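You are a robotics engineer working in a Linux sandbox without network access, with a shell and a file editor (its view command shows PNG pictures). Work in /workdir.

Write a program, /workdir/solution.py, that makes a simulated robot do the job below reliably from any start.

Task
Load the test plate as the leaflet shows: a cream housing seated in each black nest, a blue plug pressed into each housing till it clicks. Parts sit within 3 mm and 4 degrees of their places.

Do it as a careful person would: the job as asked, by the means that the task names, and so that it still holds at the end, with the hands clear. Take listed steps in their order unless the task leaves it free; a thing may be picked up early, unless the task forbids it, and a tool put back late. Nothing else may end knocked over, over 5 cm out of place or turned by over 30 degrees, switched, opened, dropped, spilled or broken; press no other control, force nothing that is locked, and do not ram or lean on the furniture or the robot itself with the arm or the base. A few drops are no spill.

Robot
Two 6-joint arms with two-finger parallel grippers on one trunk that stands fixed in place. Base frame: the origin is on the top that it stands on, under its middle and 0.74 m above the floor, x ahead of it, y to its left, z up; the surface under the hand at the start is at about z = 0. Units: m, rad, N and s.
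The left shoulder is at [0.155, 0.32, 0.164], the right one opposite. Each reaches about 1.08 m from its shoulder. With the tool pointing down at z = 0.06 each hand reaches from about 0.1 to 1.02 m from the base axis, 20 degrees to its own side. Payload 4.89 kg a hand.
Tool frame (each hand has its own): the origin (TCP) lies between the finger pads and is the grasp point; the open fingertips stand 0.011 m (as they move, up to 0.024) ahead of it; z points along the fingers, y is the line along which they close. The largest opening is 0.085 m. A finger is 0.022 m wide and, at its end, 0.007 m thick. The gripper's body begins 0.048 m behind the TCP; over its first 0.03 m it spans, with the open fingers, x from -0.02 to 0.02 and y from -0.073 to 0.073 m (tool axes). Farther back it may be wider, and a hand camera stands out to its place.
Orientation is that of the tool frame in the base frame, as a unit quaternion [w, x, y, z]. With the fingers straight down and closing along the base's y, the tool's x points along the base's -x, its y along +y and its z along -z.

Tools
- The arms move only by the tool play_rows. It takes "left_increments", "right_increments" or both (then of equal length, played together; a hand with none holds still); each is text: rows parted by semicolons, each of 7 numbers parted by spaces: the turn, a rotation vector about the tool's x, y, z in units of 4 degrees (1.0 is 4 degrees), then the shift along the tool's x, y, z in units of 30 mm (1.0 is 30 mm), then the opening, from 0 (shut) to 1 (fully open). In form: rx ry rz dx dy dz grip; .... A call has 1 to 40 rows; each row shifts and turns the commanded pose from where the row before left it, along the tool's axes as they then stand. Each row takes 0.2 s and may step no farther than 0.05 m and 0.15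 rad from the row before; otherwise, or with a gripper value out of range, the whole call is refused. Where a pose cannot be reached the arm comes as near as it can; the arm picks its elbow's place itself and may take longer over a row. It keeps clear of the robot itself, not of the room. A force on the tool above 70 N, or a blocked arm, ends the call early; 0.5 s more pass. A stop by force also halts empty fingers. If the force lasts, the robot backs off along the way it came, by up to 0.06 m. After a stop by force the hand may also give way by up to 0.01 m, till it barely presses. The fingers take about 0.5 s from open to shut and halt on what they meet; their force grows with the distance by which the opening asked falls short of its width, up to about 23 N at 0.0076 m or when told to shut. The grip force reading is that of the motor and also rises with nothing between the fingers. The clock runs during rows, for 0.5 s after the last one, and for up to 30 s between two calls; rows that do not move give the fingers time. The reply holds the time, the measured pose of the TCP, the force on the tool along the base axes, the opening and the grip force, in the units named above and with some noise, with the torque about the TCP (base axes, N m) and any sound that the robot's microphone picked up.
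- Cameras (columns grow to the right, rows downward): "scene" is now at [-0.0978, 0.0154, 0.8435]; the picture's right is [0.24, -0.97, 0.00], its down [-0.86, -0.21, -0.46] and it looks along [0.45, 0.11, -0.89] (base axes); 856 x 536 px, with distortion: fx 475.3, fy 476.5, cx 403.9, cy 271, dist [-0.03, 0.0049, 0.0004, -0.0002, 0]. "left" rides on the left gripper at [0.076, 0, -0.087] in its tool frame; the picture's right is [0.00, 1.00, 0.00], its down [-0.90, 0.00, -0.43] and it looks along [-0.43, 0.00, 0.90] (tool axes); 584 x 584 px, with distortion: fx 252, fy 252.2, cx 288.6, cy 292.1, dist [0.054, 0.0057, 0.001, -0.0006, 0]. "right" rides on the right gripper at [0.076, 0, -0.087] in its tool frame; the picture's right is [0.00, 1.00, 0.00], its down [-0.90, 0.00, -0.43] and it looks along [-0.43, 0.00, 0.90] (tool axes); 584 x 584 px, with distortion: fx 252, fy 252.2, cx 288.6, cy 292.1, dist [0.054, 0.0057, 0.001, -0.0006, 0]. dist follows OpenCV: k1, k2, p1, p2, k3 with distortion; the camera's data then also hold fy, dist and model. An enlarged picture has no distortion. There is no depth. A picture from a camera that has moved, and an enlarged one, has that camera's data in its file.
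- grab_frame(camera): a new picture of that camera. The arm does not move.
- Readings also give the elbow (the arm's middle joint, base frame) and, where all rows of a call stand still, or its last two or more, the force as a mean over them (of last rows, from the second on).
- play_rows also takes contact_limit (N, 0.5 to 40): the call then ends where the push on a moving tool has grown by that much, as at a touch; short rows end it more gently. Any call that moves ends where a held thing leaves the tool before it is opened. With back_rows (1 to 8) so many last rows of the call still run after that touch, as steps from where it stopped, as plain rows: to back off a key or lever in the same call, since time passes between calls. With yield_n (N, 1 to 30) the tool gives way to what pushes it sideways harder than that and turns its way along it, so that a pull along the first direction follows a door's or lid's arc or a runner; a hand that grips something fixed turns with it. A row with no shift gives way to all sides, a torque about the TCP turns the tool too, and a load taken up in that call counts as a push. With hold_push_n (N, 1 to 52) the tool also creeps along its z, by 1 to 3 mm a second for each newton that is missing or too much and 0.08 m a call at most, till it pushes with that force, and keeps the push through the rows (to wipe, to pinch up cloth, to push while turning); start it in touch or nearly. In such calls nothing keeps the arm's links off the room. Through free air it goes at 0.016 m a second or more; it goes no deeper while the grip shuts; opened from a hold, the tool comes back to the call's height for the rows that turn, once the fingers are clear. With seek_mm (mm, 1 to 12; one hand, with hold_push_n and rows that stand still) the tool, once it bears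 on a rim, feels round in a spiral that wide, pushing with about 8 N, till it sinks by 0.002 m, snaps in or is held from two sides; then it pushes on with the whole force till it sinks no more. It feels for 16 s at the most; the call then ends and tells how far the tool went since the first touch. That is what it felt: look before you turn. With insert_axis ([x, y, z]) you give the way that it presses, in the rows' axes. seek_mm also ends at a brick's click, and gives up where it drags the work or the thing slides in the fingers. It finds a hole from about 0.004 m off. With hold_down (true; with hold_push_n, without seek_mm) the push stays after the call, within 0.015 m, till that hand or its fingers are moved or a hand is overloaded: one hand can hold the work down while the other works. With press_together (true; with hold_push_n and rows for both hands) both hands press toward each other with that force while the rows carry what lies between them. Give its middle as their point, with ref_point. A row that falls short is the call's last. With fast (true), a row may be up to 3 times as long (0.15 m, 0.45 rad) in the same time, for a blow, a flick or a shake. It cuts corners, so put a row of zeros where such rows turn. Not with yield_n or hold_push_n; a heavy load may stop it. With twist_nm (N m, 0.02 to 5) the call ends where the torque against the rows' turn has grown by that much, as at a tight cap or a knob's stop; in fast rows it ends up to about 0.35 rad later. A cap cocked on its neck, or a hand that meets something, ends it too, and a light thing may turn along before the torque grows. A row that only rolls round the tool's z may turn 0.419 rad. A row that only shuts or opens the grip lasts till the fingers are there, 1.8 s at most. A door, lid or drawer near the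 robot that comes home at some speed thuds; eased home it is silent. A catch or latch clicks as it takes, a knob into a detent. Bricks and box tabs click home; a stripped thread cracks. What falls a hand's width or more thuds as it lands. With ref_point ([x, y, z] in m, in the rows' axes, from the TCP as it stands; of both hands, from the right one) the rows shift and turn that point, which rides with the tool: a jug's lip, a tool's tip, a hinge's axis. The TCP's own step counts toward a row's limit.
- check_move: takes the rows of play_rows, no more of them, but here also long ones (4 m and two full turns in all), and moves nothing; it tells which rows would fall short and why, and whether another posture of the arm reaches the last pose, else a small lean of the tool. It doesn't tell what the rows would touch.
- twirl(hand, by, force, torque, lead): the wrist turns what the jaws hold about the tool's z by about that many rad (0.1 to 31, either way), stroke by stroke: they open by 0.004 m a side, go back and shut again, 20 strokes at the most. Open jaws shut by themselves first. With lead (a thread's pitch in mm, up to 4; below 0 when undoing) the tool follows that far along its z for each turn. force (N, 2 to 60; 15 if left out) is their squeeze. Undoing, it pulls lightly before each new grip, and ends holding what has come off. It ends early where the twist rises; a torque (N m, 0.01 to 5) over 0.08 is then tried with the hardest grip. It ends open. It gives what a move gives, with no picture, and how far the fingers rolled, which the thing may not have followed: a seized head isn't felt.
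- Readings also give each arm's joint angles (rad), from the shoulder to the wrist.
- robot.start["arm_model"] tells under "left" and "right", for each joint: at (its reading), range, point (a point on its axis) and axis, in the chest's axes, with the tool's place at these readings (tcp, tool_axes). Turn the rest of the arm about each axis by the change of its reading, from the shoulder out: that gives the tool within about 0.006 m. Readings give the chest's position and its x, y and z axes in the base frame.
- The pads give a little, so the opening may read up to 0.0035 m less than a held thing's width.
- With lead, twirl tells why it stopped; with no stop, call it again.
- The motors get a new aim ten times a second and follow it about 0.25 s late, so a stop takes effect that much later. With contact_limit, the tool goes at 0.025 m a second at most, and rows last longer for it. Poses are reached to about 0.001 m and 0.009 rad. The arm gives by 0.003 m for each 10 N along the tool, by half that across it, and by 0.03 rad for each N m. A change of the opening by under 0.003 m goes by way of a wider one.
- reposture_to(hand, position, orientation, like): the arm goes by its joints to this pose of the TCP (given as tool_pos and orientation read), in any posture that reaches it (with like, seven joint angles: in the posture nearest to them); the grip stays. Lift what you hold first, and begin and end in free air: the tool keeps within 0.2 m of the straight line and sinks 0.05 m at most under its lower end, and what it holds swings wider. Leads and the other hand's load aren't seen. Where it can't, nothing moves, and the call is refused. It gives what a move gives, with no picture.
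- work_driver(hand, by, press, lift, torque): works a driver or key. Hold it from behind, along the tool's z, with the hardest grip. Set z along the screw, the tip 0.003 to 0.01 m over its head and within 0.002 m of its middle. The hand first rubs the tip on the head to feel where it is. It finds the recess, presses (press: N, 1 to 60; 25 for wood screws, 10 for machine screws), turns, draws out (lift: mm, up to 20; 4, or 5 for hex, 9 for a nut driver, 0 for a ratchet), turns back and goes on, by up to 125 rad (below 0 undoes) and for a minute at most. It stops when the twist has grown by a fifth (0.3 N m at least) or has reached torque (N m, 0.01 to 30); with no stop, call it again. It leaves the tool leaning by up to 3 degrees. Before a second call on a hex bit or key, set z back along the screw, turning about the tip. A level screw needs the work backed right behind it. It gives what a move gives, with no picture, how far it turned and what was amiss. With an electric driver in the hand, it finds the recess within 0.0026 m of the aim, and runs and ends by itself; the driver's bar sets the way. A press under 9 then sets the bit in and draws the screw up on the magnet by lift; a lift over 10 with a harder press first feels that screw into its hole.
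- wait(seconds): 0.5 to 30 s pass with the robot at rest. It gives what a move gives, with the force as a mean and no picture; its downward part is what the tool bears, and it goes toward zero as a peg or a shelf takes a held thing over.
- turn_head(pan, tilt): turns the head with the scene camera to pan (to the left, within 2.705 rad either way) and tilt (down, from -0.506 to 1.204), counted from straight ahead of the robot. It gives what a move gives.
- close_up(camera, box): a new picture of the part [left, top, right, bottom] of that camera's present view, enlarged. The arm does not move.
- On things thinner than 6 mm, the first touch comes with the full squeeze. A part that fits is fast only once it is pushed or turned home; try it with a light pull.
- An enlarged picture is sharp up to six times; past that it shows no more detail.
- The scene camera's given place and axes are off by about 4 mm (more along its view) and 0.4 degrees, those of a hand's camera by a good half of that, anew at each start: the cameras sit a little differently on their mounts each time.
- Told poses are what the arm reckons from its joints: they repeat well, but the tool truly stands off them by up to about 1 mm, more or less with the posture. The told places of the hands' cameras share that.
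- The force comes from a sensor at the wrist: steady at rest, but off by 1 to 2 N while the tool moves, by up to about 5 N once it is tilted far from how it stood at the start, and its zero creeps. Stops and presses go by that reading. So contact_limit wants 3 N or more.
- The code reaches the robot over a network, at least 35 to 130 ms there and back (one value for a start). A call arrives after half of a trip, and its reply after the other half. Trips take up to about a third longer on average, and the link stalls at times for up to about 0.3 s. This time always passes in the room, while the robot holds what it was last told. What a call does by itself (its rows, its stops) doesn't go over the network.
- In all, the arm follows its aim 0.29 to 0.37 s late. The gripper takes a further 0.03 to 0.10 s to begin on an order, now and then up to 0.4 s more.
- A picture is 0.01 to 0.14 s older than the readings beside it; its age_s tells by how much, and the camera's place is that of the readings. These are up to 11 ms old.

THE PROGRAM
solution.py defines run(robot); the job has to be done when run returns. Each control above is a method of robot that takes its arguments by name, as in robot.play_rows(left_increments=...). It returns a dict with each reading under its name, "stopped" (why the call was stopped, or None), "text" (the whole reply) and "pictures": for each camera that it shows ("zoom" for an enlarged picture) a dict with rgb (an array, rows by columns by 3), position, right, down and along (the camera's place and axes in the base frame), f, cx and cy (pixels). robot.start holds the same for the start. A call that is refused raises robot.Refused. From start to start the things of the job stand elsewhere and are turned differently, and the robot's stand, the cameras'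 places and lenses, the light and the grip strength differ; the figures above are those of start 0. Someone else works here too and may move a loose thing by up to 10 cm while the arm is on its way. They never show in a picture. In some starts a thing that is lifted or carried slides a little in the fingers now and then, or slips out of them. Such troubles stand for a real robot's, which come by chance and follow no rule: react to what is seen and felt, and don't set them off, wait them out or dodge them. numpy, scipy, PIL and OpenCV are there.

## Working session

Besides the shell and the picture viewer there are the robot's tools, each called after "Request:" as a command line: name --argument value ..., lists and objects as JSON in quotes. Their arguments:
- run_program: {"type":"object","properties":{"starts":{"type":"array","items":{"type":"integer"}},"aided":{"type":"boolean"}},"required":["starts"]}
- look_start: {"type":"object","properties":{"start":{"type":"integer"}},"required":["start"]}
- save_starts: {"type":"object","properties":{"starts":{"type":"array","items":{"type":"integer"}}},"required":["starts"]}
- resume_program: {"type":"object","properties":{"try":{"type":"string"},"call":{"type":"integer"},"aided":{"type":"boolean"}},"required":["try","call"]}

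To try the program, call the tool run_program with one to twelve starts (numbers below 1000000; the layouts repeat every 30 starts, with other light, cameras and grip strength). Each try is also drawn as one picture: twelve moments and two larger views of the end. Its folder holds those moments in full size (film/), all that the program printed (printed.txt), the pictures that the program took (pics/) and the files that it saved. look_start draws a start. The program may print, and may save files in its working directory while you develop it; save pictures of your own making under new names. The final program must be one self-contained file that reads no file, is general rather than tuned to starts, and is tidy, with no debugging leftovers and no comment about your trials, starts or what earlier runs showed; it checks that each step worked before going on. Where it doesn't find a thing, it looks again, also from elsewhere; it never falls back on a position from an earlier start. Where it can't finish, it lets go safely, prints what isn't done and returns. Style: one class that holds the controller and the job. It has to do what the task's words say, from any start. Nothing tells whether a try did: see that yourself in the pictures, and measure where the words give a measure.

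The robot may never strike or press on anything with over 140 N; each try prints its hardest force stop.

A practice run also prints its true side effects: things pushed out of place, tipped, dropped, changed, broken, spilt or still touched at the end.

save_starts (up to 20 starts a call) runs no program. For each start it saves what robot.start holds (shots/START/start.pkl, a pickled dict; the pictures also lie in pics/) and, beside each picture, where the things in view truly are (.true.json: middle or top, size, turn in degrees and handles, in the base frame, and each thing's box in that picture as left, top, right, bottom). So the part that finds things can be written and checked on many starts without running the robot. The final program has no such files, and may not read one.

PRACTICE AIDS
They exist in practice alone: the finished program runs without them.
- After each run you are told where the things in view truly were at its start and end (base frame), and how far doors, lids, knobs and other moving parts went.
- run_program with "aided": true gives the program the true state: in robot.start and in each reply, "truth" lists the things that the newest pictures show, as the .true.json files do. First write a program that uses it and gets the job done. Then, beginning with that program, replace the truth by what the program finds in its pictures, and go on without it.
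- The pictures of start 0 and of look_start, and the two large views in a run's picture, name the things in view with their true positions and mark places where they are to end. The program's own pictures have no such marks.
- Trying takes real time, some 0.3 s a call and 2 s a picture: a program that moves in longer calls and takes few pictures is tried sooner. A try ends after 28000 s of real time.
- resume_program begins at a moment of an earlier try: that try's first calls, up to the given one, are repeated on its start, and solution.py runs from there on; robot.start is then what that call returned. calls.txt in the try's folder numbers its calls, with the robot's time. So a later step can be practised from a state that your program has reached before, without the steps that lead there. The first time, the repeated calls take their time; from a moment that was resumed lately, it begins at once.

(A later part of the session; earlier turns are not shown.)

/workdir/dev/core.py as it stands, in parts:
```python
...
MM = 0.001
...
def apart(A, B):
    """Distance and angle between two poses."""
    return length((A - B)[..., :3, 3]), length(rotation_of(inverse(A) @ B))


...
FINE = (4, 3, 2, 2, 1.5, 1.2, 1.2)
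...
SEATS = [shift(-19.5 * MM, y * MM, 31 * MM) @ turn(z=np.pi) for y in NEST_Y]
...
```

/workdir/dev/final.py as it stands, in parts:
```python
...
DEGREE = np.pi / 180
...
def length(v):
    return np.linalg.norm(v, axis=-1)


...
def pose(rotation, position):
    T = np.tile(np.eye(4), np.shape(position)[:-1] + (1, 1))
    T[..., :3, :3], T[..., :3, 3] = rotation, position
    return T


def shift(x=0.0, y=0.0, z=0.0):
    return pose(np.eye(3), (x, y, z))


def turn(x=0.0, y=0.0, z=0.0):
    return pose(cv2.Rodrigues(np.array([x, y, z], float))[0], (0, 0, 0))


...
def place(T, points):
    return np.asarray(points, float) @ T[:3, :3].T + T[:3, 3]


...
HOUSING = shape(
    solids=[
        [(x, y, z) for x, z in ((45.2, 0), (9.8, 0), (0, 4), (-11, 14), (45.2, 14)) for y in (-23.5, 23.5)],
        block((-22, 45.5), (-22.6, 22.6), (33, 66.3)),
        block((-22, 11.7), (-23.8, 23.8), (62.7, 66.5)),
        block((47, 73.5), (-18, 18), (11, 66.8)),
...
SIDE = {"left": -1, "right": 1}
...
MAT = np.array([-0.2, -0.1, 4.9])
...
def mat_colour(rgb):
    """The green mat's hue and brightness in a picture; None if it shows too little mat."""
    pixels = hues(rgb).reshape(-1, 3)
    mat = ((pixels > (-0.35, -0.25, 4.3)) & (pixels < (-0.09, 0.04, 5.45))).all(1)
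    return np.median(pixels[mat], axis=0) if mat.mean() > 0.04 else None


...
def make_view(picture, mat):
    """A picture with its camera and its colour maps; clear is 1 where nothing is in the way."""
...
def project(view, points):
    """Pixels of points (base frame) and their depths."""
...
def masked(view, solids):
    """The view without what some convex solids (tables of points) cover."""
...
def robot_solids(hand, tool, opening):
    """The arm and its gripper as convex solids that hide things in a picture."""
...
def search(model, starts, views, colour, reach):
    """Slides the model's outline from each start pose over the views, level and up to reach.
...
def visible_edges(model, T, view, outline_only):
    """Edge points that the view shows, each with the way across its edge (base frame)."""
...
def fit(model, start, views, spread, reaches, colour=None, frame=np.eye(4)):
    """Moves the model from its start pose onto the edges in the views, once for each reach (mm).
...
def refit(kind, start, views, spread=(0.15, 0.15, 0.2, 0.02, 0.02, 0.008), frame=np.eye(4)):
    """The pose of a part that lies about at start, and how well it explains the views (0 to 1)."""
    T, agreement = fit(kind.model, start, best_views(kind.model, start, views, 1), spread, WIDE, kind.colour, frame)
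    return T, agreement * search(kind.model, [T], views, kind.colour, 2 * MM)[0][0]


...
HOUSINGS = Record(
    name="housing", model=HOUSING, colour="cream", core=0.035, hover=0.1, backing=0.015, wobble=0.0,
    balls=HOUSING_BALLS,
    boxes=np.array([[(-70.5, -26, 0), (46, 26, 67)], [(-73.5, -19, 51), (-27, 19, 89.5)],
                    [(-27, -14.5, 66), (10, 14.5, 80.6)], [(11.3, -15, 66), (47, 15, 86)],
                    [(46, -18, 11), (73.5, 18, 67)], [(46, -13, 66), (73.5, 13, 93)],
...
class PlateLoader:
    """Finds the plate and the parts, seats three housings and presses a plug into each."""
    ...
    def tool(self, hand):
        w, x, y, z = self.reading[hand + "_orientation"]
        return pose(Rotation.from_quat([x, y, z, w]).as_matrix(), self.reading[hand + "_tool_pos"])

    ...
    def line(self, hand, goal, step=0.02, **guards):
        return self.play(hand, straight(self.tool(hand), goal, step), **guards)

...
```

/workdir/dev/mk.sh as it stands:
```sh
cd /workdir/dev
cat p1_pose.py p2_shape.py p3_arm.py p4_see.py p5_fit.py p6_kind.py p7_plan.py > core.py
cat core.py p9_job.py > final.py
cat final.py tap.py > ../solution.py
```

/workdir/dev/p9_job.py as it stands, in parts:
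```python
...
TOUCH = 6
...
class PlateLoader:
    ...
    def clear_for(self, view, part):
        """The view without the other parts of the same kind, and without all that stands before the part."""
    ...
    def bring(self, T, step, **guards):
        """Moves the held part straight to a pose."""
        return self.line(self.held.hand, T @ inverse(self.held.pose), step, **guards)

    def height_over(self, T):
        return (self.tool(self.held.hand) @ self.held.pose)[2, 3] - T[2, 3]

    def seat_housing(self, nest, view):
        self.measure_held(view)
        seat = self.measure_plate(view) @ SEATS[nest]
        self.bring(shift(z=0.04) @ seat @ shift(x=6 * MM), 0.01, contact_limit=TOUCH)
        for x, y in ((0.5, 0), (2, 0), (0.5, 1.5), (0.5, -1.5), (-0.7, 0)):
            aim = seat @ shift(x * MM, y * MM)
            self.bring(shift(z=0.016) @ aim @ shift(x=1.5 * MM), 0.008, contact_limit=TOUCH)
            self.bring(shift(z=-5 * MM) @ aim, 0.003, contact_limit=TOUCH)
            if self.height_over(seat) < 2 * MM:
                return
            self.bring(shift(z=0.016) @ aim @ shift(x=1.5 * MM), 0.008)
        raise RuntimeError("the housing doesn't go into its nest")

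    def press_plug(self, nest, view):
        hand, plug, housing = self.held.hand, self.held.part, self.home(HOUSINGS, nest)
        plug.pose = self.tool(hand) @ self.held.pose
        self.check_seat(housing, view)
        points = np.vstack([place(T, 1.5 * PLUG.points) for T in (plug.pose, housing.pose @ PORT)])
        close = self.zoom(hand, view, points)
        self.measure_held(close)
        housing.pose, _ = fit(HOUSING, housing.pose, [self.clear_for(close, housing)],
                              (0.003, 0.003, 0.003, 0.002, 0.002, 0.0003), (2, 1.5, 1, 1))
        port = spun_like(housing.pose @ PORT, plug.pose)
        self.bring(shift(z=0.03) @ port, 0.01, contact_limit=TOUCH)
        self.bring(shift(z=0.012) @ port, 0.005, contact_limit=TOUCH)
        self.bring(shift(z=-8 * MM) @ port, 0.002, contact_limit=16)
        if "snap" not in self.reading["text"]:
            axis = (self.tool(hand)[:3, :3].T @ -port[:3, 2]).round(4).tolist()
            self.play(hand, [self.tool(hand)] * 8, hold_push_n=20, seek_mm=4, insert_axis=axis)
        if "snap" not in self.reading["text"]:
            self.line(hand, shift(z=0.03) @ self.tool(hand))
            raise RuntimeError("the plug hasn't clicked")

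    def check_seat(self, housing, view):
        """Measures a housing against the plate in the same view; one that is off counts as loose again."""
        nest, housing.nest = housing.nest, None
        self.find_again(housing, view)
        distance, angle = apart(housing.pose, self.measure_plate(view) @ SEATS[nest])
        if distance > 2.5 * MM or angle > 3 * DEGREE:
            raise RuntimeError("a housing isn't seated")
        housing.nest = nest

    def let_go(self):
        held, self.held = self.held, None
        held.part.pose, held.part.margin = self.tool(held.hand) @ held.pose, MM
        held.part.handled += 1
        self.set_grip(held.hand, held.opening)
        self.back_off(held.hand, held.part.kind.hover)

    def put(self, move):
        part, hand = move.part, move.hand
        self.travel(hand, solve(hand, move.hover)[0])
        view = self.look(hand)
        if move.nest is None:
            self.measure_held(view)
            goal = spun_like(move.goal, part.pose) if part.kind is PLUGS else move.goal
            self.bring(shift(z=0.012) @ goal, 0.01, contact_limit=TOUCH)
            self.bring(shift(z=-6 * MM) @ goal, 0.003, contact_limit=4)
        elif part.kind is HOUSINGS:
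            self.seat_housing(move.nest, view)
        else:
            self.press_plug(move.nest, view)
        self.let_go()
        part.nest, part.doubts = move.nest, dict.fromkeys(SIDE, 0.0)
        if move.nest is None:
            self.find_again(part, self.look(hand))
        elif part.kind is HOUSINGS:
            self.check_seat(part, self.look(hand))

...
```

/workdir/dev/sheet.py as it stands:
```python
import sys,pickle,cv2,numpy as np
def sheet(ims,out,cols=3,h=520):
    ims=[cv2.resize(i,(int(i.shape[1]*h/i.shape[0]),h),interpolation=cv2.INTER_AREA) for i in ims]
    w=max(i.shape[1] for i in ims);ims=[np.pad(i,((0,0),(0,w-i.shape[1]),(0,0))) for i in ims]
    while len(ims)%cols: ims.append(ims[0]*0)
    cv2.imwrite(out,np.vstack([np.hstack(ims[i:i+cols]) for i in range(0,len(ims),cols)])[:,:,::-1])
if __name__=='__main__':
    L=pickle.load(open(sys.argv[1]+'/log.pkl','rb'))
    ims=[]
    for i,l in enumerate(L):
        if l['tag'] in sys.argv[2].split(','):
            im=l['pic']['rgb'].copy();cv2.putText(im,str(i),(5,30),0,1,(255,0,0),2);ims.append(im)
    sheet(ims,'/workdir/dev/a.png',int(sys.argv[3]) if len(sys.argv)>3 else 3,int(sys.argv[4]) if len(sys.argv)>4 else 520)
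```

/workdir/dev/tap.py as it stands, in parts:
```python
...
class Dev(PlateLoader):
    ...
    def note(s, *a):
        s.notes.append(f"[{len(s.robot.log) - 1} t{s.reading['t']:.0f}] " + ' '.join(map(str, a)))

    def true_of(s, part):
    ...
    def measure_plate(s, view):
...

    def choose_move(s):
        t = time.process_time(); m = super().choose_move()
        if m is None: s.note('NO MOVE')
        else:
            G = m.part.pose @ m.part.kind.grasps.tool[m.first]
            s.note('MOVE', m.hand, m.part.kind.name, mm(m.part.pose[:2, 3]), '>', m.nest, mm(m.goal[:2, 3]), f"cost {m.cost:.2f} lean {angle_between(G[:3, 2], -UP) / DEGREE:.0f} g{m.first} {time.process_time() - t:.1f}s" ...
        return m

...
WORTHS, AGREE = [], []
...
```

View /workdir/runs/017_start30/film.png

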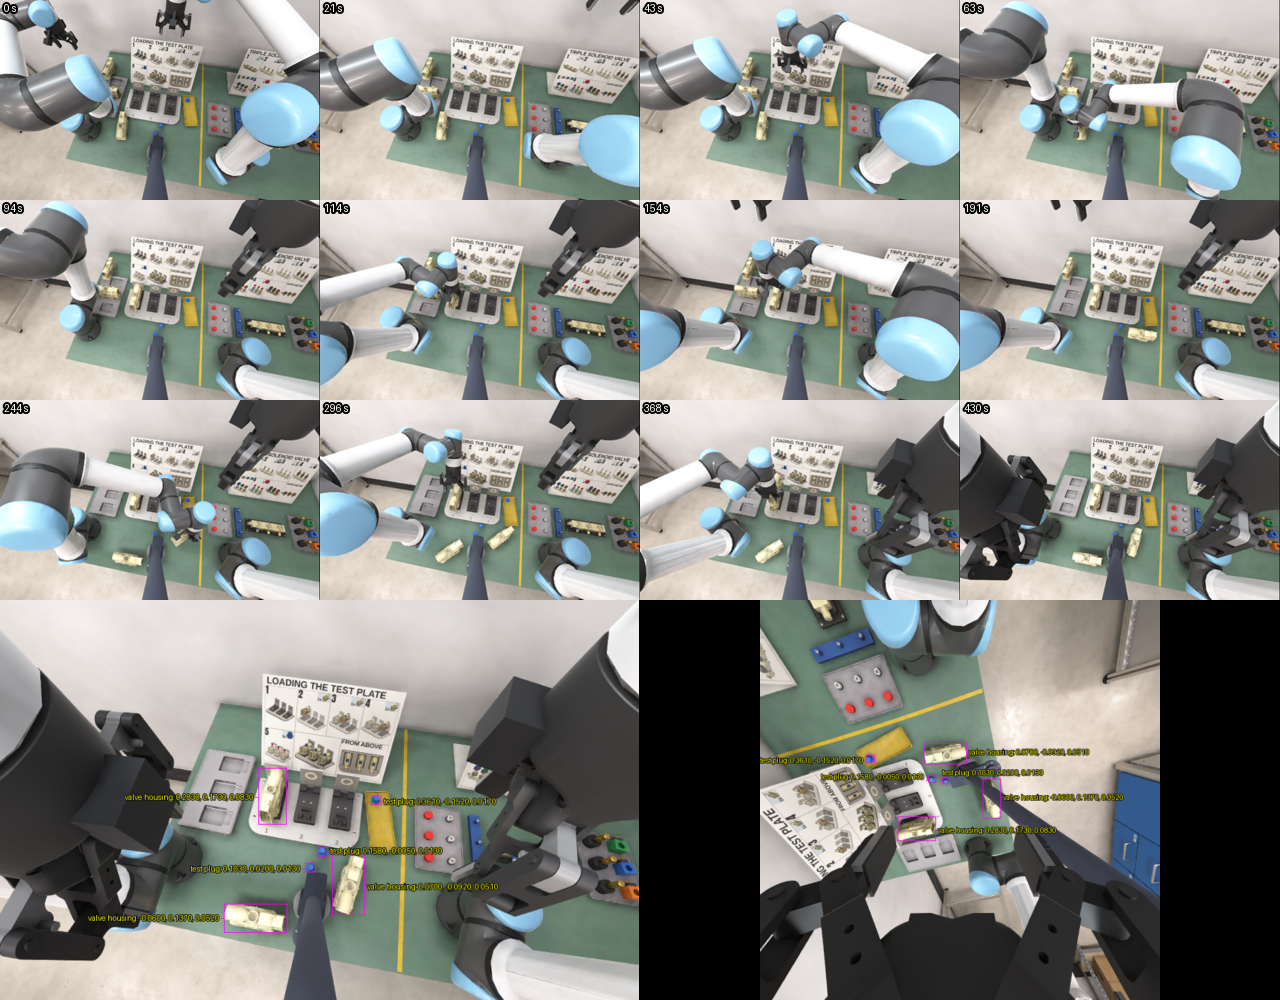

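```bash
cd /workdir/dev; cat > rp.py <<'EOF'
# offline helpers: load a tap, rebuild views, draw overlays
import sys,pickle,glob
sys.path.insert(0,'/workdir/dev')
exec(open('/workdir/dev/final.py').read())
from sheet import sheet
def load(run):
    d=glob.glob(f'/workdir/runs/{run}*')[0];return pickle.load(open(d+'/tap.pkl','rb'))
def decode(r):
    r=dict(r)
    if r.get('pictures'): r['pictures']={c:{**p,'rgb':cv2.imdecode(p['rgb'],1)} for c,p in r['pictures'].items()}
    return r
def tool_of(r,h):
    w,x,y,z=r[h+'_orientation'];return pose(Rotation.from_quat([x,y,z,w]).as_matrix(),r[h+'_tool_pos'])
def state(L,i):
    while 'left_tool_pos' not in L[i][2]: i-=1
    return L[i][2]
def view_at(L,i):
    name,args,r=L[i];r=decode(r);cam=args['camera'];pic=r['pictures']['zoom' if name=='close_up' else cam]
    j=i
    while L[j][0]!='grab_frame': j-=1
    mat=mat_colour(decode(L[j][2])['pictures'][cam]['rgb']);st=state(L,i)
    v=make_view(pic,MAT if mat is None else mat)
    v=masked(v,[p for h in SIDE for p in robot_solids(h,tool_of(st,h),st[h+'_opening'])]);v.rgb=pic['rgb'];v.cam=cam
    v.tool=tool_of(st,cam) if cam in SIDE else None
    tr=r.get('truth') or [];v.truth=tr.get('things',[]) if isinstance(tr,dict) else tr
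    return v
def hpose(t): return shift(*t['centre'])@turn(z=t['yaw']*DEGREE)@turn(y=-t['tilt']*DEGREE)@shift(*-HOUSING.middle)
def overlay(v,items,scale=2,crop=None,dim=True):
    im=cv2.resize(v.rgb,None,fx=scale,fy=scale,interpolation=cv2.INTER_CUBIC)
    if dim: im=(im*(0.6+0.4*cv2.resize(v.clear,None,fx=scale,fy=scale))[...,None]).astype(np.uint8)
    for model,T,col in items:
        p,_=visible_edges(model,T,v,False)
        for q in project(v,p)[0]: cv2.circle(im,tuple(np.int32((q+.5)*scale*8-4)),8,col,-1,cv2.LINE_AA,3)
    if crop is not None:
        px=project(v,crop)[0];a=np.maximum(px.min(0)-25,0)*scale;b=(px.max(0)+25)*scale;im=im[int(a[1]):int(b[1]),int(a[0]):int(b[0])]
    return im
def mm(v): return np.round(np.asarray(v)*1000,1).tolist()
EOF
cat > q.py <<'EOF'
from rp import *
L=load('017');ims=[]
for i in (25,31,49,55):
    v=view_at(L,i);t=min([t for t in v.truth if 'housing' in t['name']],key=lambda t:length(np.array(t['centre'][:2])-(.28,.175)))
    T,w=refit(HOUSINGS,hpose(t),[v]);print(i,t['centre'],mm(place(T,HOUSING.middle)),w,fit(HOUSING,T,[v],[1e-4]*6,(1.2,))[1],search(HOUSING,[T],[v],'cream',.002)[0][0])
    ims.append(overlay(v,[(HOUSING,T,(255,0,0))],3,place(T,HOUSING.points*1.3)))
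sheet(ims,'a.png',4,800)
EOF
python3 q.py
```

```text
25 [0.27, 0.173, 0.139] [270.3, 176.0, 136.1] 0.3188679064810704 0.7413709406855141 0.42971203
31 [0.284, 0.176, 0.083] [284.2, 179.2, 81.2] 0.3979185074189746 0.5045166575095807 0.78574336
49 [0.283, 0.176, 0.083] [284.4, 177.4, 82.4] 0.36684340132566334 0.4740072078973766 0.7768956
55 [0.283, 0.176, 0.083] [280.7, 175.4, 84.2] 0.3133920731837809 0.4174480987638346 0.7532466
```

View /workdir/dev/a.png

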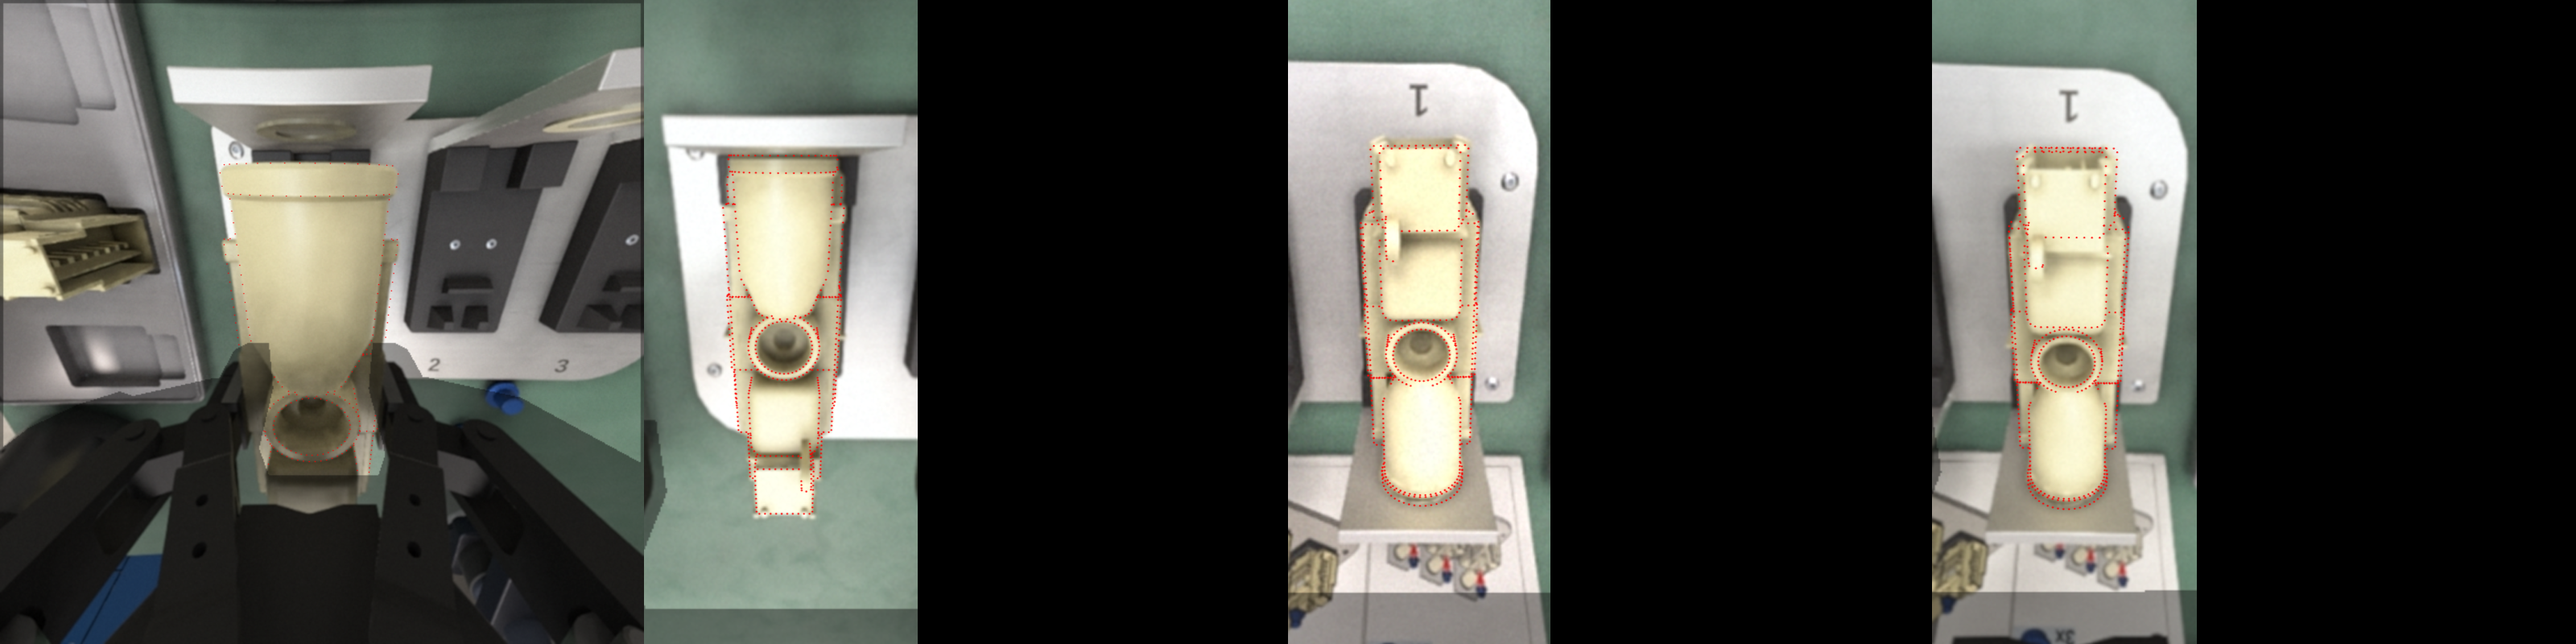

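View /workdir/start0/pics/000_scene.png

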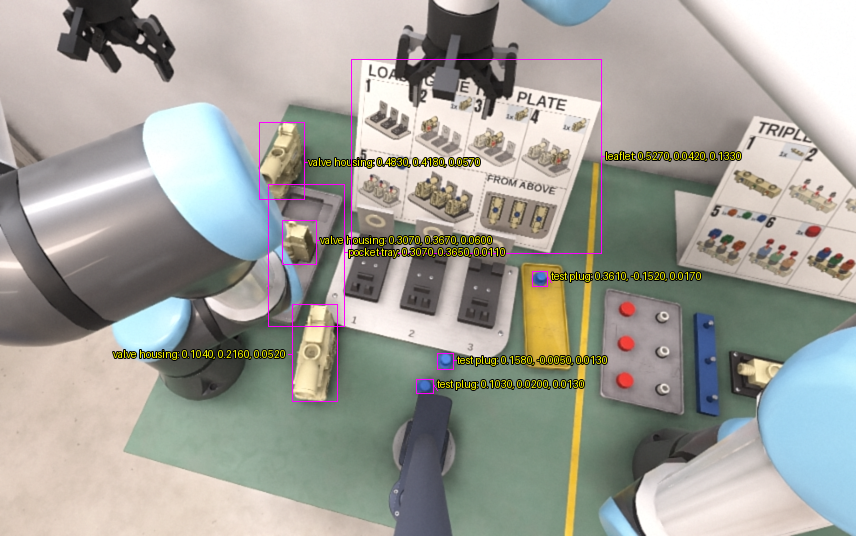

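```bash
cd /workdir/dev; cat e5.py e6.py | head -80; grep -h "" ../runs/009_start84/printed.txt | head -40
```

```text
def run(robot):
    d=Dev(robot)
    h='right'
    def tru():
        d.shot(h,'in');t=min([t for t in d.log[-1]['truth'] if t['name']=='valve housing'],key=lambda t:np.linalg.norm(t['centre']-d.T(h)[:3,3]));print('   ',t['centre'],t['yaw'],t['tilt']);return t
    def grasp(t,up=0):
        c=np.array(t['centre']);yaw=np.radians(t['yaw']);ax=np.array([np.cos(yaw),np.sin(yaw),0])
        return down(c+ax*.008+[0,0,.012+up],yaw+np.pi)
    H=[t for t in robot.start['truth'] if t['name']=='valve housing' and t['centre'][0]<.2][0]
    d.shot('scene','s0')
    d.joint('left',down((.35,.85,.35),1.2))
    d.joint(h,grasp(H,.12));H=tru();d.line(h,grasp(H,.12));H=tru()
    G=grasp(H);d.line(h,G)
    d.setgrip(h,0);d.show(h,'closed');tru()
    d.line(h,pose(p=(0,0,.2))@G)
    P=np.array([.3,-.2,.35])
    d.joint(h,down(P,np.pi/2))
    V=lookat((.3,.33,.34),P-[0,0,.01],(1,0,0))
    d.joint('left',V)
    for yaw,roll in ((np.pi/2,0),(np.pi/4,0),(0,0),(-np.pi/4,0),(-np.pi/2,0),(-np.pi*.75,0),(-np.pi*.5,0),(0,0),(0,.7),(0,0)):
        T=down(P,yaw);T[:3,:3]=rv([roll,0,0])@T[:3,:3]
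        d.line(h,T);d.shot('left','hs',P+.012*T[:3,2],.095)
    d.joint('left',down((.35,.85,.35),1.2))
    N=np.array([.3546-.0205-.008,.0645,.03+.064])
    d.joint(h,down(N+[0,0,.12],0));tru()
    d.line(h,down(N+[0,0,.025],0));tru();d.shot('scene','seat',N,.1)
    d.line(h,down(N+[0,0,-.004],0),step=.004,contact_limit=5);d.show(h,'seat');tru();d.shot('scene','seat',N,.1)
    d.r=robot.wait(seconds=1);d.show(h,'seat')
    d.setgrip(h,.85);tru()
    d.line(h,down(N+[0,0,.12],0));tru()
    c=N-[0,0,.0]
    for e,dn in [((.335,.0645,.36),(1,0,0)),((.2,.0645,.33),(1,0,0)),((.33,-.12,.3),(0,1,0)),((.33,.2,.33),(0,-1,0)),((.2,-.08,.3),(1,1,0))]:
        d.joint(h,lookat(e,c,dn));d.shot(h,'sz',c,.12)
    d.save()
import re
def run(robot):
    d=Dev(robot);rng=np.random.default_rng(0);out=[]
    d.shot('scene','s0')
    d.joint('left',down((.35,.75,.35),1.0))
    d.joint('right',down((.35,-.3,.35),0))
    def probe(h,A,B,tag):
        q0=ik(h,d.T(h));qa=ik(h,A)
        if qa is None or not((qa>LO).all() and (qa<HI).all()):return
        Hh=pose(p=(0,0,max(0,.3-A[2,3])))@A;qh=ik(h,Hh)
        if qh is None:return
        path=[fk(h,q0+(qh-q0)*t) for t in np.linspace(0,1,9)[1:]]+[A,B]
        try:r=robot.check_move(**{h+'_increments':d.rows(h,path)})
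        except robot.Refused as e: print(e);return
        out.append((tag,h,A,B,r['text'],ik('left',d.T('left')),ik('right',d.T('right'))))
    for i in range(170):
        a=rng.uniform(-1.6,1.6);z=rng.choice([.015,.06,.1,.16,.25]);e=np.array([np.cos(a),np.sin(a),0]);b=np.array([.06,.42,z])
        R=down((0,0,0),a+rng.uniform(-3,3))[:3,:3]
        if i%2: R=rv(np.r_[rng.normal(0,.25,2),0])@R
        probe('left',pose(R,b+.33*e),pose(R,b+.05*e),'own')
    for i in range(50):
        a=rng.uniform(-1.5,0);z=rng.choice([.015,.06,.1,.2]);e=np.array([np.cos(a),np.sin(a),0]);b=np.array([.06,.42,z])
        R=down((0,0,0),1+rng.uniform(-2.8,2.8))[:3,:3]
        probe('right',pose(R,b+.36*e),pose(R,b+.02*e),'other')
    for i in range(70):
        z=rng.choice([.015,.06,.1,.2,.3,.4]);y=rng.uniform(-.15,.15);h='right' if i%2 else 'left'
        if h=='left' : d.grip[h]=1
        R=down((0,0,0),(1 if h=='right' else -1)+rng.uniform(-2.5,2.5))[:3,:3]
        probe(h,pose(R,(.25,y,z)),pose(R,(-.1,y,z)),'pole')
    pickle.dump(out,open('probe.pkl','wb'))
    h='right'
    for e,c,dn in [((.3,-.2,.3),(-.05,0,.25),(0,1,0)),((.0,-.22,.35),(-.0,0,.2),(1,0,0))]:
        for dd in (dn,(0,0,1),(-1,0,0),(1,0,0),(0,-1,0)):
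            T=lookat(e,c,dd);q=ik(h,T)
            if q is not None and (q>LO).all() and (q<HI).all() and q[4]>.4:
                d.joint(h,T);d.shot(h,'pole');break
    d.joint(h,down((.25,-.15,.25),0))
    c=np.array([.171,-.063,.013])
    for e,dn in [((.171,-.063,.2),(1,0,0)),((.171,-.19,.13),(0,1,0)),((.171,-.25,.11),(0,1,0))]:
        T=lookat(e,c,dn);print(T[:3,3],ik(h,T));d.joint(h,T);d.shot(h,'plug',c,.03)
    d.save()
    [0.083, 0.148, 0.052] -85.0 0
    [0.083, 0.148, 0.052] -85.0 0
closed 12.3 [0.0842, 0.1398, 0.0647] [-0.003, 0.736, -0.677, 0.001] F [-0.2, 0.2, 0.6] M [-0.02, -0.04, 0.0] op 0.0492 42.4 None []
    [0.084, 0.148, 0.052] -85.0 0
short 0.002913760456866698 t: 17.9
left_tool_pos: [0.3496, 0.8501, 0.35]
left_orientation: [0.001, -0.564, 0.826, 0.0]
left_ft_force: [-0.7, 0.1, -0.3]
left_wrist_torque: [0.0, -0.09, 0.01]
left_opening: 0.0853
left_gripper_force: 0.0
left_joint angles: [-1.241, 0.019, 0.0, 1.545, 1.566, 1.569, -0.042]
left_elbow: [0.0689, 0.4249, 0.589]
right_tool_pos: [0.3016, -0.1977, 0.3492]
right_orientation: [0.001, 0.708, -0.707, -0.001]
right_ft_force: [0.0, 0.3, -1.2]
right_wrist_torque: [-0.06, 0.0, -0.01]
right_opening: 0.0492
right_gripper_force: 42.0
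right_joint angles: [0.323, -0.461, 0.0, 1.911, 1.449, 1.571, -1.25]
right_elbow: [-0.121, -0.4729, 0.5449]
right joints allow a turn about the tool's z of: [4.189, -1.745]
chest position: [0.0001, -0.0001, 0.1639]
chest axes: [[1.0, -0.0001, 0.0], [0.0001, 1.0, 0.0], [0.0, 0.0, 1.0]]
head pan, tilt: [0.124, 1.152]
short 0.0031032241298365603 t: 51.4
left_tool_pos: [0.3485, 0.8497, 0.3473]
left_orientation: [0.001, -0.565, 0.825, -0.001]
left_ft_force: [-0.3, 0.1, 0.8]
left_wrist_torque: [-0.01, -0.04, 0.01]
left_opening: 0.0853
left_gripper_force: 0.1
left_joint angles: [-1.243, 0.019, 0.0, 1.55, 1.569, 1.567, -0.044]
left_elbow: [0.0691, 0.4251, 0.5889]
right_tool_pos: [0.2999, -0.1998, 0.3494]
right_orientation: [0.0, -0.001, 1.0, 0.004]
right_ft_force: [0.2, 0.3, -1.4]
right_wrist_torque: [-0.06, 0.03, 0.01]
right_opening: 0.0492
right_gripper_force: 42.0
```

```bash
cd /workdir/dev; sed -n 20,36p ../runs/017_start30/calls.txt | cut -c1-150; cat > e13.py <<'EOF'
def run(robot):
    J=PlateLoader(robot);h='right';J.grip[h]=0
    T0=J.tool(h)
    def tr():
        r=robot.grab_frame(camera=h);t=r['truth'];t=t['things'] if isinstance(t,dict) else t
        t=min([x for x in t if 'hous' in x['name']],key=lambda x:length(x['centre']-T0[:3,3]));return t['centre'],t['yaw'],t['tilt']
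    print('start',np.round(T0[:3,3]*1000,1),tr())
    for up in (0.0008,0.004):
      U=shift(z=up)@T0
      for d in ((1,0),(-1,0),(0,1),(0,-1)):
        J.line(h,U);r=robot.wait(seconds=.5);J.reading=r;f0=np.array(r[h+'_ft_force'])
        out=[]
        for k in range(1,9):
            J.line(h,shift(d[0]*k*.0008,d[1]*k*.0008)@U);r=robot.wait(seconds=.5);J.reading=r
            f=np.array(r[h+'_ft_force'])-f0
            out.append((round(float((J.tool(h)-T0)[:2,3]@d*1000),1),round(float(f[:2]@d),1)))
            if abs(f[:2]@d)>5:break
        print(up,d,out,tr())
EOF
cat final.py e13.py > ../solution.py
```

```text
20 56.8 s play_rows
21 61.6 s play_rows
22 63.5 s play_rows
23 65.5 s play_rows
24 71.5 s play_rows
25 71.5 s grab_frame
26 73.3 s play_rows
27 75.2 s play_rows
28 77.6 s play_rows
29 78.9 s play_rows
30 81.2 s play_rows
31 81.2 s grab_frame
32 82.8 s play_rows
33 84.1 s play_rows
34 93.7 s play_rows
35 95.0 s play_rows
36 100.3 s play_rows
```

Request:
resume_program --try "017_start30" --call 28 --aided true

```text
start 30: the program ran to its end; ended at 177 s after 99 calls; force stops 0; side effects: load housing is still touched; picture: runs/018_start30/film.png
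truly, at the start (base frame, m): valve housing middle [0.104, 0.216, 0.052], turned 8.0 degrees; valve housing middle [0.307, 0.367, 0.06], turned -91.0 degrees; valve housing middle [0.483, 0.418, 0.057], turned 0.0 degrees; test plug middle [0.361, -0.152, 0.017], turned -5.0 degrees; test plug middle [0.103, 0.02, 0.013], turned 11.0 degrees; test plug middle [0.158, -0.005, 0.013], turned 151.0 degrees; leaflet middle [0.527, 0.042, 0.133], turned -90.0 degrees; pocket tray middle [0.307, 0.365, 0.011], turned -91.0 degrees
truly, at the end (base frame, m): valve housing middle [0.285, 0.171, 0.087], turned 180.0 degrees; valve housing middle [0.307, 0.367, 0.06], turned -91.0 degrees; valve housing middle [0.483, 0.418, 0.057], turned 0.0 degrees; test plug middle [0.361, -0.152, 0.017], turned -5.0 degrees; test plug middle [0.103, 0.02, 0.013], turned 11.0 degrees; test plug middle [0.158, -0.005, 0.013], turned 151.0 degrees; pocket tray middle [0.307, 0.365, 0.011], turned -91.0 degrees; leaflet middle [0.527, 0.042, 0.133], turned -90.0 degrees; plug tray middle [0.293, -0.171, 0.006], turned -80.0 degrees
start [278.7 176.   84.1] ([0.284, 0.176, 0.083], 180.0, 0)
0.0008 (1, 0) [(1.0, 0.1), (0.9, 0.2), (1.5, -5.1)] ([0.286, 0.177, 0.084], 180.0, 0)
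0.0008 (-1, 0) [(0.4, -0.7), (2.0, -0.7), (2.0, -0.5), (2.7, -3.6), (3.0, -6.7)] ([0.281, 0.176, 0.083], 180.0, 1)
0.0008 (0, 1) [(0.9, -0.4), (1.2, -1.5), (1.5, -3.4), (2.3, -6.3)] ([0.285, 0.178, 0.084], -180.0, 0)
0.0008 (0, -1) [(-0.5, -2.8), (1.8, -5.5)] ([0.285, 0.174, 0.084], 180.0, 1)
0.004 (1, 0) [(0.9, -0.4), (1.6, -0.4), (1.6, -4.3), (1.7, -6.0)] ([0.286, 0.176, 0.087], -180.0, 0)
0.004 (-1, 0) [(0.4, -2.8), (1.6, -2.6), (2.3, -2.3), (2.4, -2.4), (4.6, -2.7), (4.6, -2.9), (4.7, -5.2)] ([0.28, 0.177, 0.087], -180.0, 0)
0.004 (0, 1) [(0.4, 0.1), (1.6, 0.0), (2.3, -2.1), (2.5, -3.3), (3.1, -7.5)] ([0.284, 0.179, 0.087], -180.0, 0)
0.004 (0, -1) [(0.2, -2.6), (1.5, -2.4), (2.5, -2.5), (3.7, -2.4), (3.7, -2.5), (4.3, -2.8), (5.2, -5.1)] ([0.285, 0.171, 0.087], 180.0, 0)
```

```bash
cd /workdir/dev; python3 - <<'EOF'
import re
s=open('p9_job.py').read()
old=s[s.index('    def check_seat('):s.index('    def let_go(')]
new='''    def check_seat(self, housing, view):
        """Measures a housing against the plate in the same view; one that is off counts as loose again."""
        seat = self.measure_plate(view) @ SEATS[housing.nest]
        views = [self.clear_for(view, housing)]
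        housing.pose, agreement = fit(HOUSING, seat, views, (0.002, 0.002, 0.03, 0.005, 0.005, 0.0003), FINE)
        distance, angle = apart(housing.pose, seat)
        if agreement < 0.3 or distance > 3 * MM or angle > 3 * DEGREE:
            housing.nest, housing.margin = None, 6 * MM
            raise RuntimeError("a housing isn't seated")

'''
s=s.replace(old,new)
s=s.replace('''        self.bring(shift(z=0.04) @ seat @ shift(x=6 * MM), 0.01, contact_limit=TOUCH)
''','''        self.ease(shift(z=0.04) @ seat @ shift(x=6 * MM))
''')
s=s.replace('''            self.bring(shift(z=0.016) @ aim @ shift(x=1.5 * MM), 0.008, contact_limit=TOUCH)
''','''            self.ease(shift(z=0.016) @ aim @ shift(x=1.5 * MM))
''')
s=s.replace('''            self.bring(shift(z=0.016) @ aim @ shift(x=1.5 * MM), 0.008)
''','''            self.line(self.held.hand, shift(z=0.01) @ self.tool(self.held.hand))
''')
s=s.replace('''        self.bring(shift(z=0.03) @ port, 0.01, contact_limit=TOUCH)
        self.bring(shift(z=0.012) @ port, 0.005, contact_limit=TOUCH)
''','''        self.ease(shift(z=0.03) @ port)
        self.ease(shift(z=0.012) @ port)
''')
s=s.replace('''            self.bring(shift(z=0.012) @ goal, 0.01, contact_limit=TOUCH)
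''','''            self.ease(shift(z=0.012) @ goal)
''')
s=s.replace('''    def height_over(''','''    def ease(self, T):
        """Moves the held part to a pose through what should be free air; at a touch it goes back."""
        outset = self.tool(self.held.hand)
        if not self.bring(T, 0.01, contact_limit=TOUCH):
            self.line(self.held.hand, outset, 0.01)
            raise RuntimeError(f"the {self.held.part.kind.name} has met something")

    def height_over(''')
s=s.replace('''        self.check_seat(housing, view)
        points''','''        self.check_seat(housing, view)
        points''')
open('p9_job.py','w').write(s)
t=open('tap.py').read()
t=t.replace('''    def choose_move(s):''','''    def check_seat(s, h, view):
        try: super().check_seat(h, view)
        finally: s.note('seat', s.true_of(h), AGREE[-1:])

    def choose_move(s):''')
open('tap.py','w').write(t)
EOF
sh mk.sh
```

```text
(no output)
```

Request:
run_program --starts '[30,31,33]' --aided true

```text
start 30: the program ran to its end; ended at 261 s after 108 calls; force stops 0; side effects: none; picture: runs/019_start30/film.png
truly, at the start (base frame, m): valve housing middle [0.104, 0.216, 0.052], turned 8.0 degrees; valve housing middle [0.307, 0.367, 0.06], turned -91.0 degrees; valve housing middle [0.483, 0.418, 0.057], turned 0.0 degrees; test plug middle [0.361, -0.152, 0.017], turned -5.0 degrees; test plug middle [0.103, 0.02, 0.013], turned 11.0 degrees; test plug middle [0.158, -0.005, 0.013], turned 151.0 degrees; leaflet middle [0.527, 0.042, 0.133], turned -90.0 degrees; pocket tray middle [0.307, 0.365, 0.011], turned -91.0 degrees
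truly, at the end (base frame, m): valve housing middle [0.283, 0.175, 0.083], turned 179.0 degrees; valve housing middle [0.286, -0.045, 0.083], turned -180.0 degrees; valve housing middle [0.284, 0.065, 0.083], turned -179.0 degrees; test plug middle [0.288, 0.175, 0.116], turned 38.0 degrees; test plug middle [0.291, -0.045, 0.116], turned -34.0 degrees; test plug middle [0.289, 0.065, 0.116], turned -166.0 degrees

start 31: the program ran to its end; ended at 393 s after 173 calls; force stops 0; side effects: none; picture: runs/019_start31/film.png
truly, at the start (base frame, m): valve housing middle [0.218, 0.42, 0.06], turned -93.0 degrees; valve housing middle [0.179, 0.219, 0.052], turned -123.0 degrees; valve housing middle [0.412, 0.411, 0.06], turned -93.0 degrees; test plug middle [0.138, -0.071, 0.013], turned 14.0 degrees; test plug middle [0.544, -0.173, 0.013], turned 92.0 degrees; test plug middle [0.187, -0.18, 0.013], turned -99.0 degrees; leaflet middle [0.631, 0.159, 0.133], turned -89.0 degrees; plug tray middle [0.328, -0.135, 0.006], turned -90.0 degrees; pocket tray middle [0.315, 0.414, 0.011], turned -93.0 degrees
truly, at the end (base frame, m): valve housing middle [0.335, 0.223, 0.083], turned 179.0 degrees; valve housing middle [0.335, 0.113, 0.083], turned 179.0 degrees; valve housing middle [0.334, 0.003, 0.083], turned 179.0 degrees; test plug middle [0.34, 0.223, 0.116], turned 104.0 degrees; test plug middle [0.339, 0.003, 0.116], turned 93.0 degrees; test plug middle [0.34, 0.113, 0.116], turned -55.0 degrees
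setback: the housing has met something
setback: the housing can't be made out in the hand
setback: the housing doesn't go into its nest

start 33: the program ran to its end; ended at 492 s after 198 calls; force stops 0; side effects: none; picture: runs/019_start33/film.png
truly, at the start (base frame, m): valve housing middle [0.163, 0.237, 0.052], turned 84.0 degrees; valve housing middle [0.364, 0.363, 0.06], turned -87.0 degrees; valve housing middle [0.461, 0.368, 0.06], turned -87.0 degrees; test plug middle [0.497, -0.022, 0.013], turned 167.0 degrees; test plug middle [0.482, 0.097, 0.013], turned 58.0 degrees; test plug middle [0.422, -0.217, 0.017], turned 88.0 degrees; leaflet middle [0.632, 0.1, 0.133], turned -90.0 degrees; pocket tray middle [0.364, 0.362, 0.011], turned -87.0 degrees; plug tray middle [0.331, -0.199, 0.006], turned -87.0 degrees
truly, at the end (base frame, m): valve housing middle [0.356, 0.131, 0.104], turned -79.0 degrees; valve housing middle [0.335, 0.063, 0.083], turned 180.0 degrees; valve housing middle [0.333, -0.044, 0.083], turned 179.0 degrees; test plug middle [0.481, -0.221, 0.013], turned 169.0 degrees; test plug middle [0.18, 0.137, 0.013], turned 79.0 degrees; test plug middle [0.161, -0.1, 0.013], turned 65.0 degrees
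setback: stopped in row 9 (left hand): it sank and bears again, or is held from two sides; the commanded pose is now the measured one
setback: the plug can't be taken as planned
not done: no plug in nest 1
not done: no plug in nest 2
not done: no plug in nest 3
```

```bash
cd /workdir/runs; cat 019_start30/notes.txt | cut -c1-200
```

```text
[13 t36] plate [304.5, 64.1, -0.6] -0.1 True leaflet [429.4, 44.9, 0.2]
[13 t36] found housing[107.5, 217.8, 55.6] y9.5 t1.8 | err[3.5, 1.8, 3.6] y8.0 t0
[13 t36] found housing[305.0, 363.4, 58.2] y-92.5 t1.6 | err[-2.0, -3.6, -1.8] y-91.0 t0
[13 t36] found housing[483.7, 419.4, 61.5] y0.3 t6.7 | err[0.7, 1.4, 4.5] y0.0 t7
[13 t36] found plug[158.4, -5.0, 13.2] y0.3 t1.2 | err[0.4, 0.0, 0.2] y151.0 t0
[13 t36] found plug[104.5, 20.3, 12.9] y0.2 t1.5 | err[1.5, 0.3, -0.1] y11.0 t0
[13 t36] found plug[361.4, -153.6, 13.5] y-0.0 t0.9 | err[0.4, -1.6, -3.5] y-5.0 t0
[15 t42] plate [305.2, 64.0, -1.8] -0.1 True leaflet [429.2, 43.9, 0.4]
[15 t42] MOVE right housing [105.9, 218.3] > 0 [285.8, 174.0] cost 0.49 lean 2 g0 4.9s
[19 t54] again housing[103.6, 214.8, 50.7] y8.0 t0.5 | err[-0.4, -1.2, -1.3] y8.0 t0 [0.5]
[22 t63]   grip 0.0487
[25 t71] held housing[271.3, 175.7, 134.1] y179.8 t0.6 | err[0.3, 2.7, -2.9] y180.0 t1 [0.31] moved [-0.0, -1.9, 2.1] [-0.3  0.6 -0. ]
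[25 t71] plate [304.0, 68.2, -2.1] [ 0.05  0.07 -0.18] [0.76]
[28 t77]   stop left [0.2, -0.0, 3.8] [-0.4, 0.7, 0.1] [] ['contact_limit']
[31 t80] plate [303.8, 68.6, -1.8] [ 0.11  0.09 -0.1 ] [0.7]
[31 t80] seat housing[284.1, 178.9, 81.6] y179.7 t0.1 | err[-0.9, 2.9, -1.4] y180.0 t0 [0.48]
[31 t80] MOVE left housing [477.7, 420.2] > 1 [285.7, 64.0] cost 0.39 lean 7 g0 3.9s
[35 t95] again housing[482.4, 419.4, 57.8] y0.3 t6.7 | err[-0.6, 1.4, 0.8] y0.0 t7 [0.52]
[38 t103]   grip 0.0493
[41 t114] held housing[270.6, 62.6, 135.1] y-179.6 t1.0 | err[-0.4, 0.6, 0.1] y-180.0 t0 [0.3] moved [-0.3, 0.3, 0.6] [ 0.1  0.8 -0.2]
[41 t114] plate [303.8, 64.9, -0.0] [-0.11  0.03  0.12] [0.8]
[44 t120]   stop left [0.5, -0.6, 4.1] [-0.3, 1.1, -0.6] [] ['contact_limit']
[47 t123] plate [304.0, 65.1, 0.4] [-0.04  0.02  0.13] [0.69]
[47 t123] seat housing[284.4, 64.4, 83.6] y-179.6 t0.0 | err[-0.6, 0.4, 0.6] y-180.0 t0 [0.52]
[47 t123] MOVE right housing [303.6, 363.6] > 2 [285.6, -46.0] cost 0.28 lean 2 g4 1.6s
[50 t136] again housing[307.6, 368.0, 58.2] y-91.2 t1.9 | err[0.6, 1.0, -1.8] y-91.0 t0 [0.47]
[53 t144]   grip 0.0487
[56 t153] held housing[266.6, -46.9, 133.5] y179.9 t0.6 | err[-0.4, -0.9, -2.5] y180.0 t1 [0.23] moved [1.6, -0.8, 1.1] [-0.1 -0.2 -0. ]
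[56 t153] plate [304.6, 63.4, -1.5] [ 0.01 -0.03 -0.1 ] [0.79]
[59 t159]   stop left [-0.3, 0.7, 3.0] [-0.1, 0.5, 0.3] [] ['contact_limit']
[62 t163] plate [304.9, 63.7, -1.2] [-0.08 -0.03 -0.12] [0.61]
[62 t163] seat housing[283.2, -45.8, 82.1] y179.8 t0.1 | err[-0.8, -0.8, -0.9] y-180.0 t0 [0.46]
[62 t163] MOVE right plug [361.4, -153.8] > 0 [290.7, 174.0] cost 0.32 lean 1 g397 1.2s
[65 t168] again plug[359.5, -153.3, 14.0] y-0.0 t0.0 | err[-1.5, -1.3, -3.0] y-5.0 t0 [0.51]
[68 t176]   grip 0.018
[71 t183] plate [304.6, 64.2, -1.2] [ 0.05 -0.03 -0.1 ] [0.61]
[71 t183] seat housing[283.7, 174.6, 82.1] y179.7 t0.1 | err[-1.3, -1.4, -0.9] y180.0 t0 [0.48]
[72 t183] held plug[291.2, 173.6, 167.2] y-179.9 t0.7 | err[0.2, -0.4, -3.8] y39.0 t0 [0.43] moved [-1.1, -0.8, 1.5] [-0.1  0.7  0. ]
[75 t190]   ran left [0.6, -0.4, 4.9] [2.5, -0.3, 11.7] ['heard: snap'] ['contact_limit']
[77 t194] MOVE right plug [158.1, -5.1] > 1 [290.6, 64.0] cost 0.69 lean 11 g396 0.9s
[79 t198] again plug[155.6, -5.9, 12.5] y0.3 t0.0 | err[-2.4, -0.9, -0.5] y151.0 t0 [0.59]
[82 t205]   grip 0.0177
[85 t211] plate [305.3, 63.9, -1.7] [-0.   -0.01 -0.05] [0.62]
[85 t211] seat housing[284.5, 63.1, 81.5] y-179.7 t0.0 | err[-0.5, -0.9, -1.5] y-180.0 t0 [0.51]
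[86 t211] held plug[293.4, 61.7, 166.8] y179.5 t0.7 | err[1.4, -1.3, -4.2] y-166.0 t1 [0.47] moved [-1.5, -1.2, 3.0] [-0.   0.3  0. ]
[89 t218]   ran left [0.6, 0.2, 5.7] [1.7, -2.6, 11.0] ['heard: snap'] ['contact_limit']
[91 t222] MOVE left plug [104.9, 20.4] > 2 [290.4, -46.0] cost 1.18 lean 21 g283 0.7s
[95 t232] again plug[103.4, 21.5, 13.9] y0.2 t0.0 | err[0.4, 1.5, 0.9] y11.0 t0 [0.53]
[98 t239]   grip 0.0177
[101 t246] plate [303.9, 65.1, 0.2] [-0.06 -0.03  0.22] [0.73]
[101 t246] seat housing[284.3, -44.8, 83.5] y179.8 t0.1 | err[0.3, 0.2, 0.5] y-180.0 t0 [0.5]
[102 t246] held plug[287.5, -46.0, 168.3] y180.0 t0.7 | err[-2.5, 0.0, -0.7] y-34.0 t1 [0.34] moved [-2.9, 0.3, 2.2] [-0.1 -0.2  0. ]
[105 t252]   stop left [-0.8, -0.4, 6.7] [0.0, 1.5, 1.7] ['heard: snap'] ['contact_limit']
```

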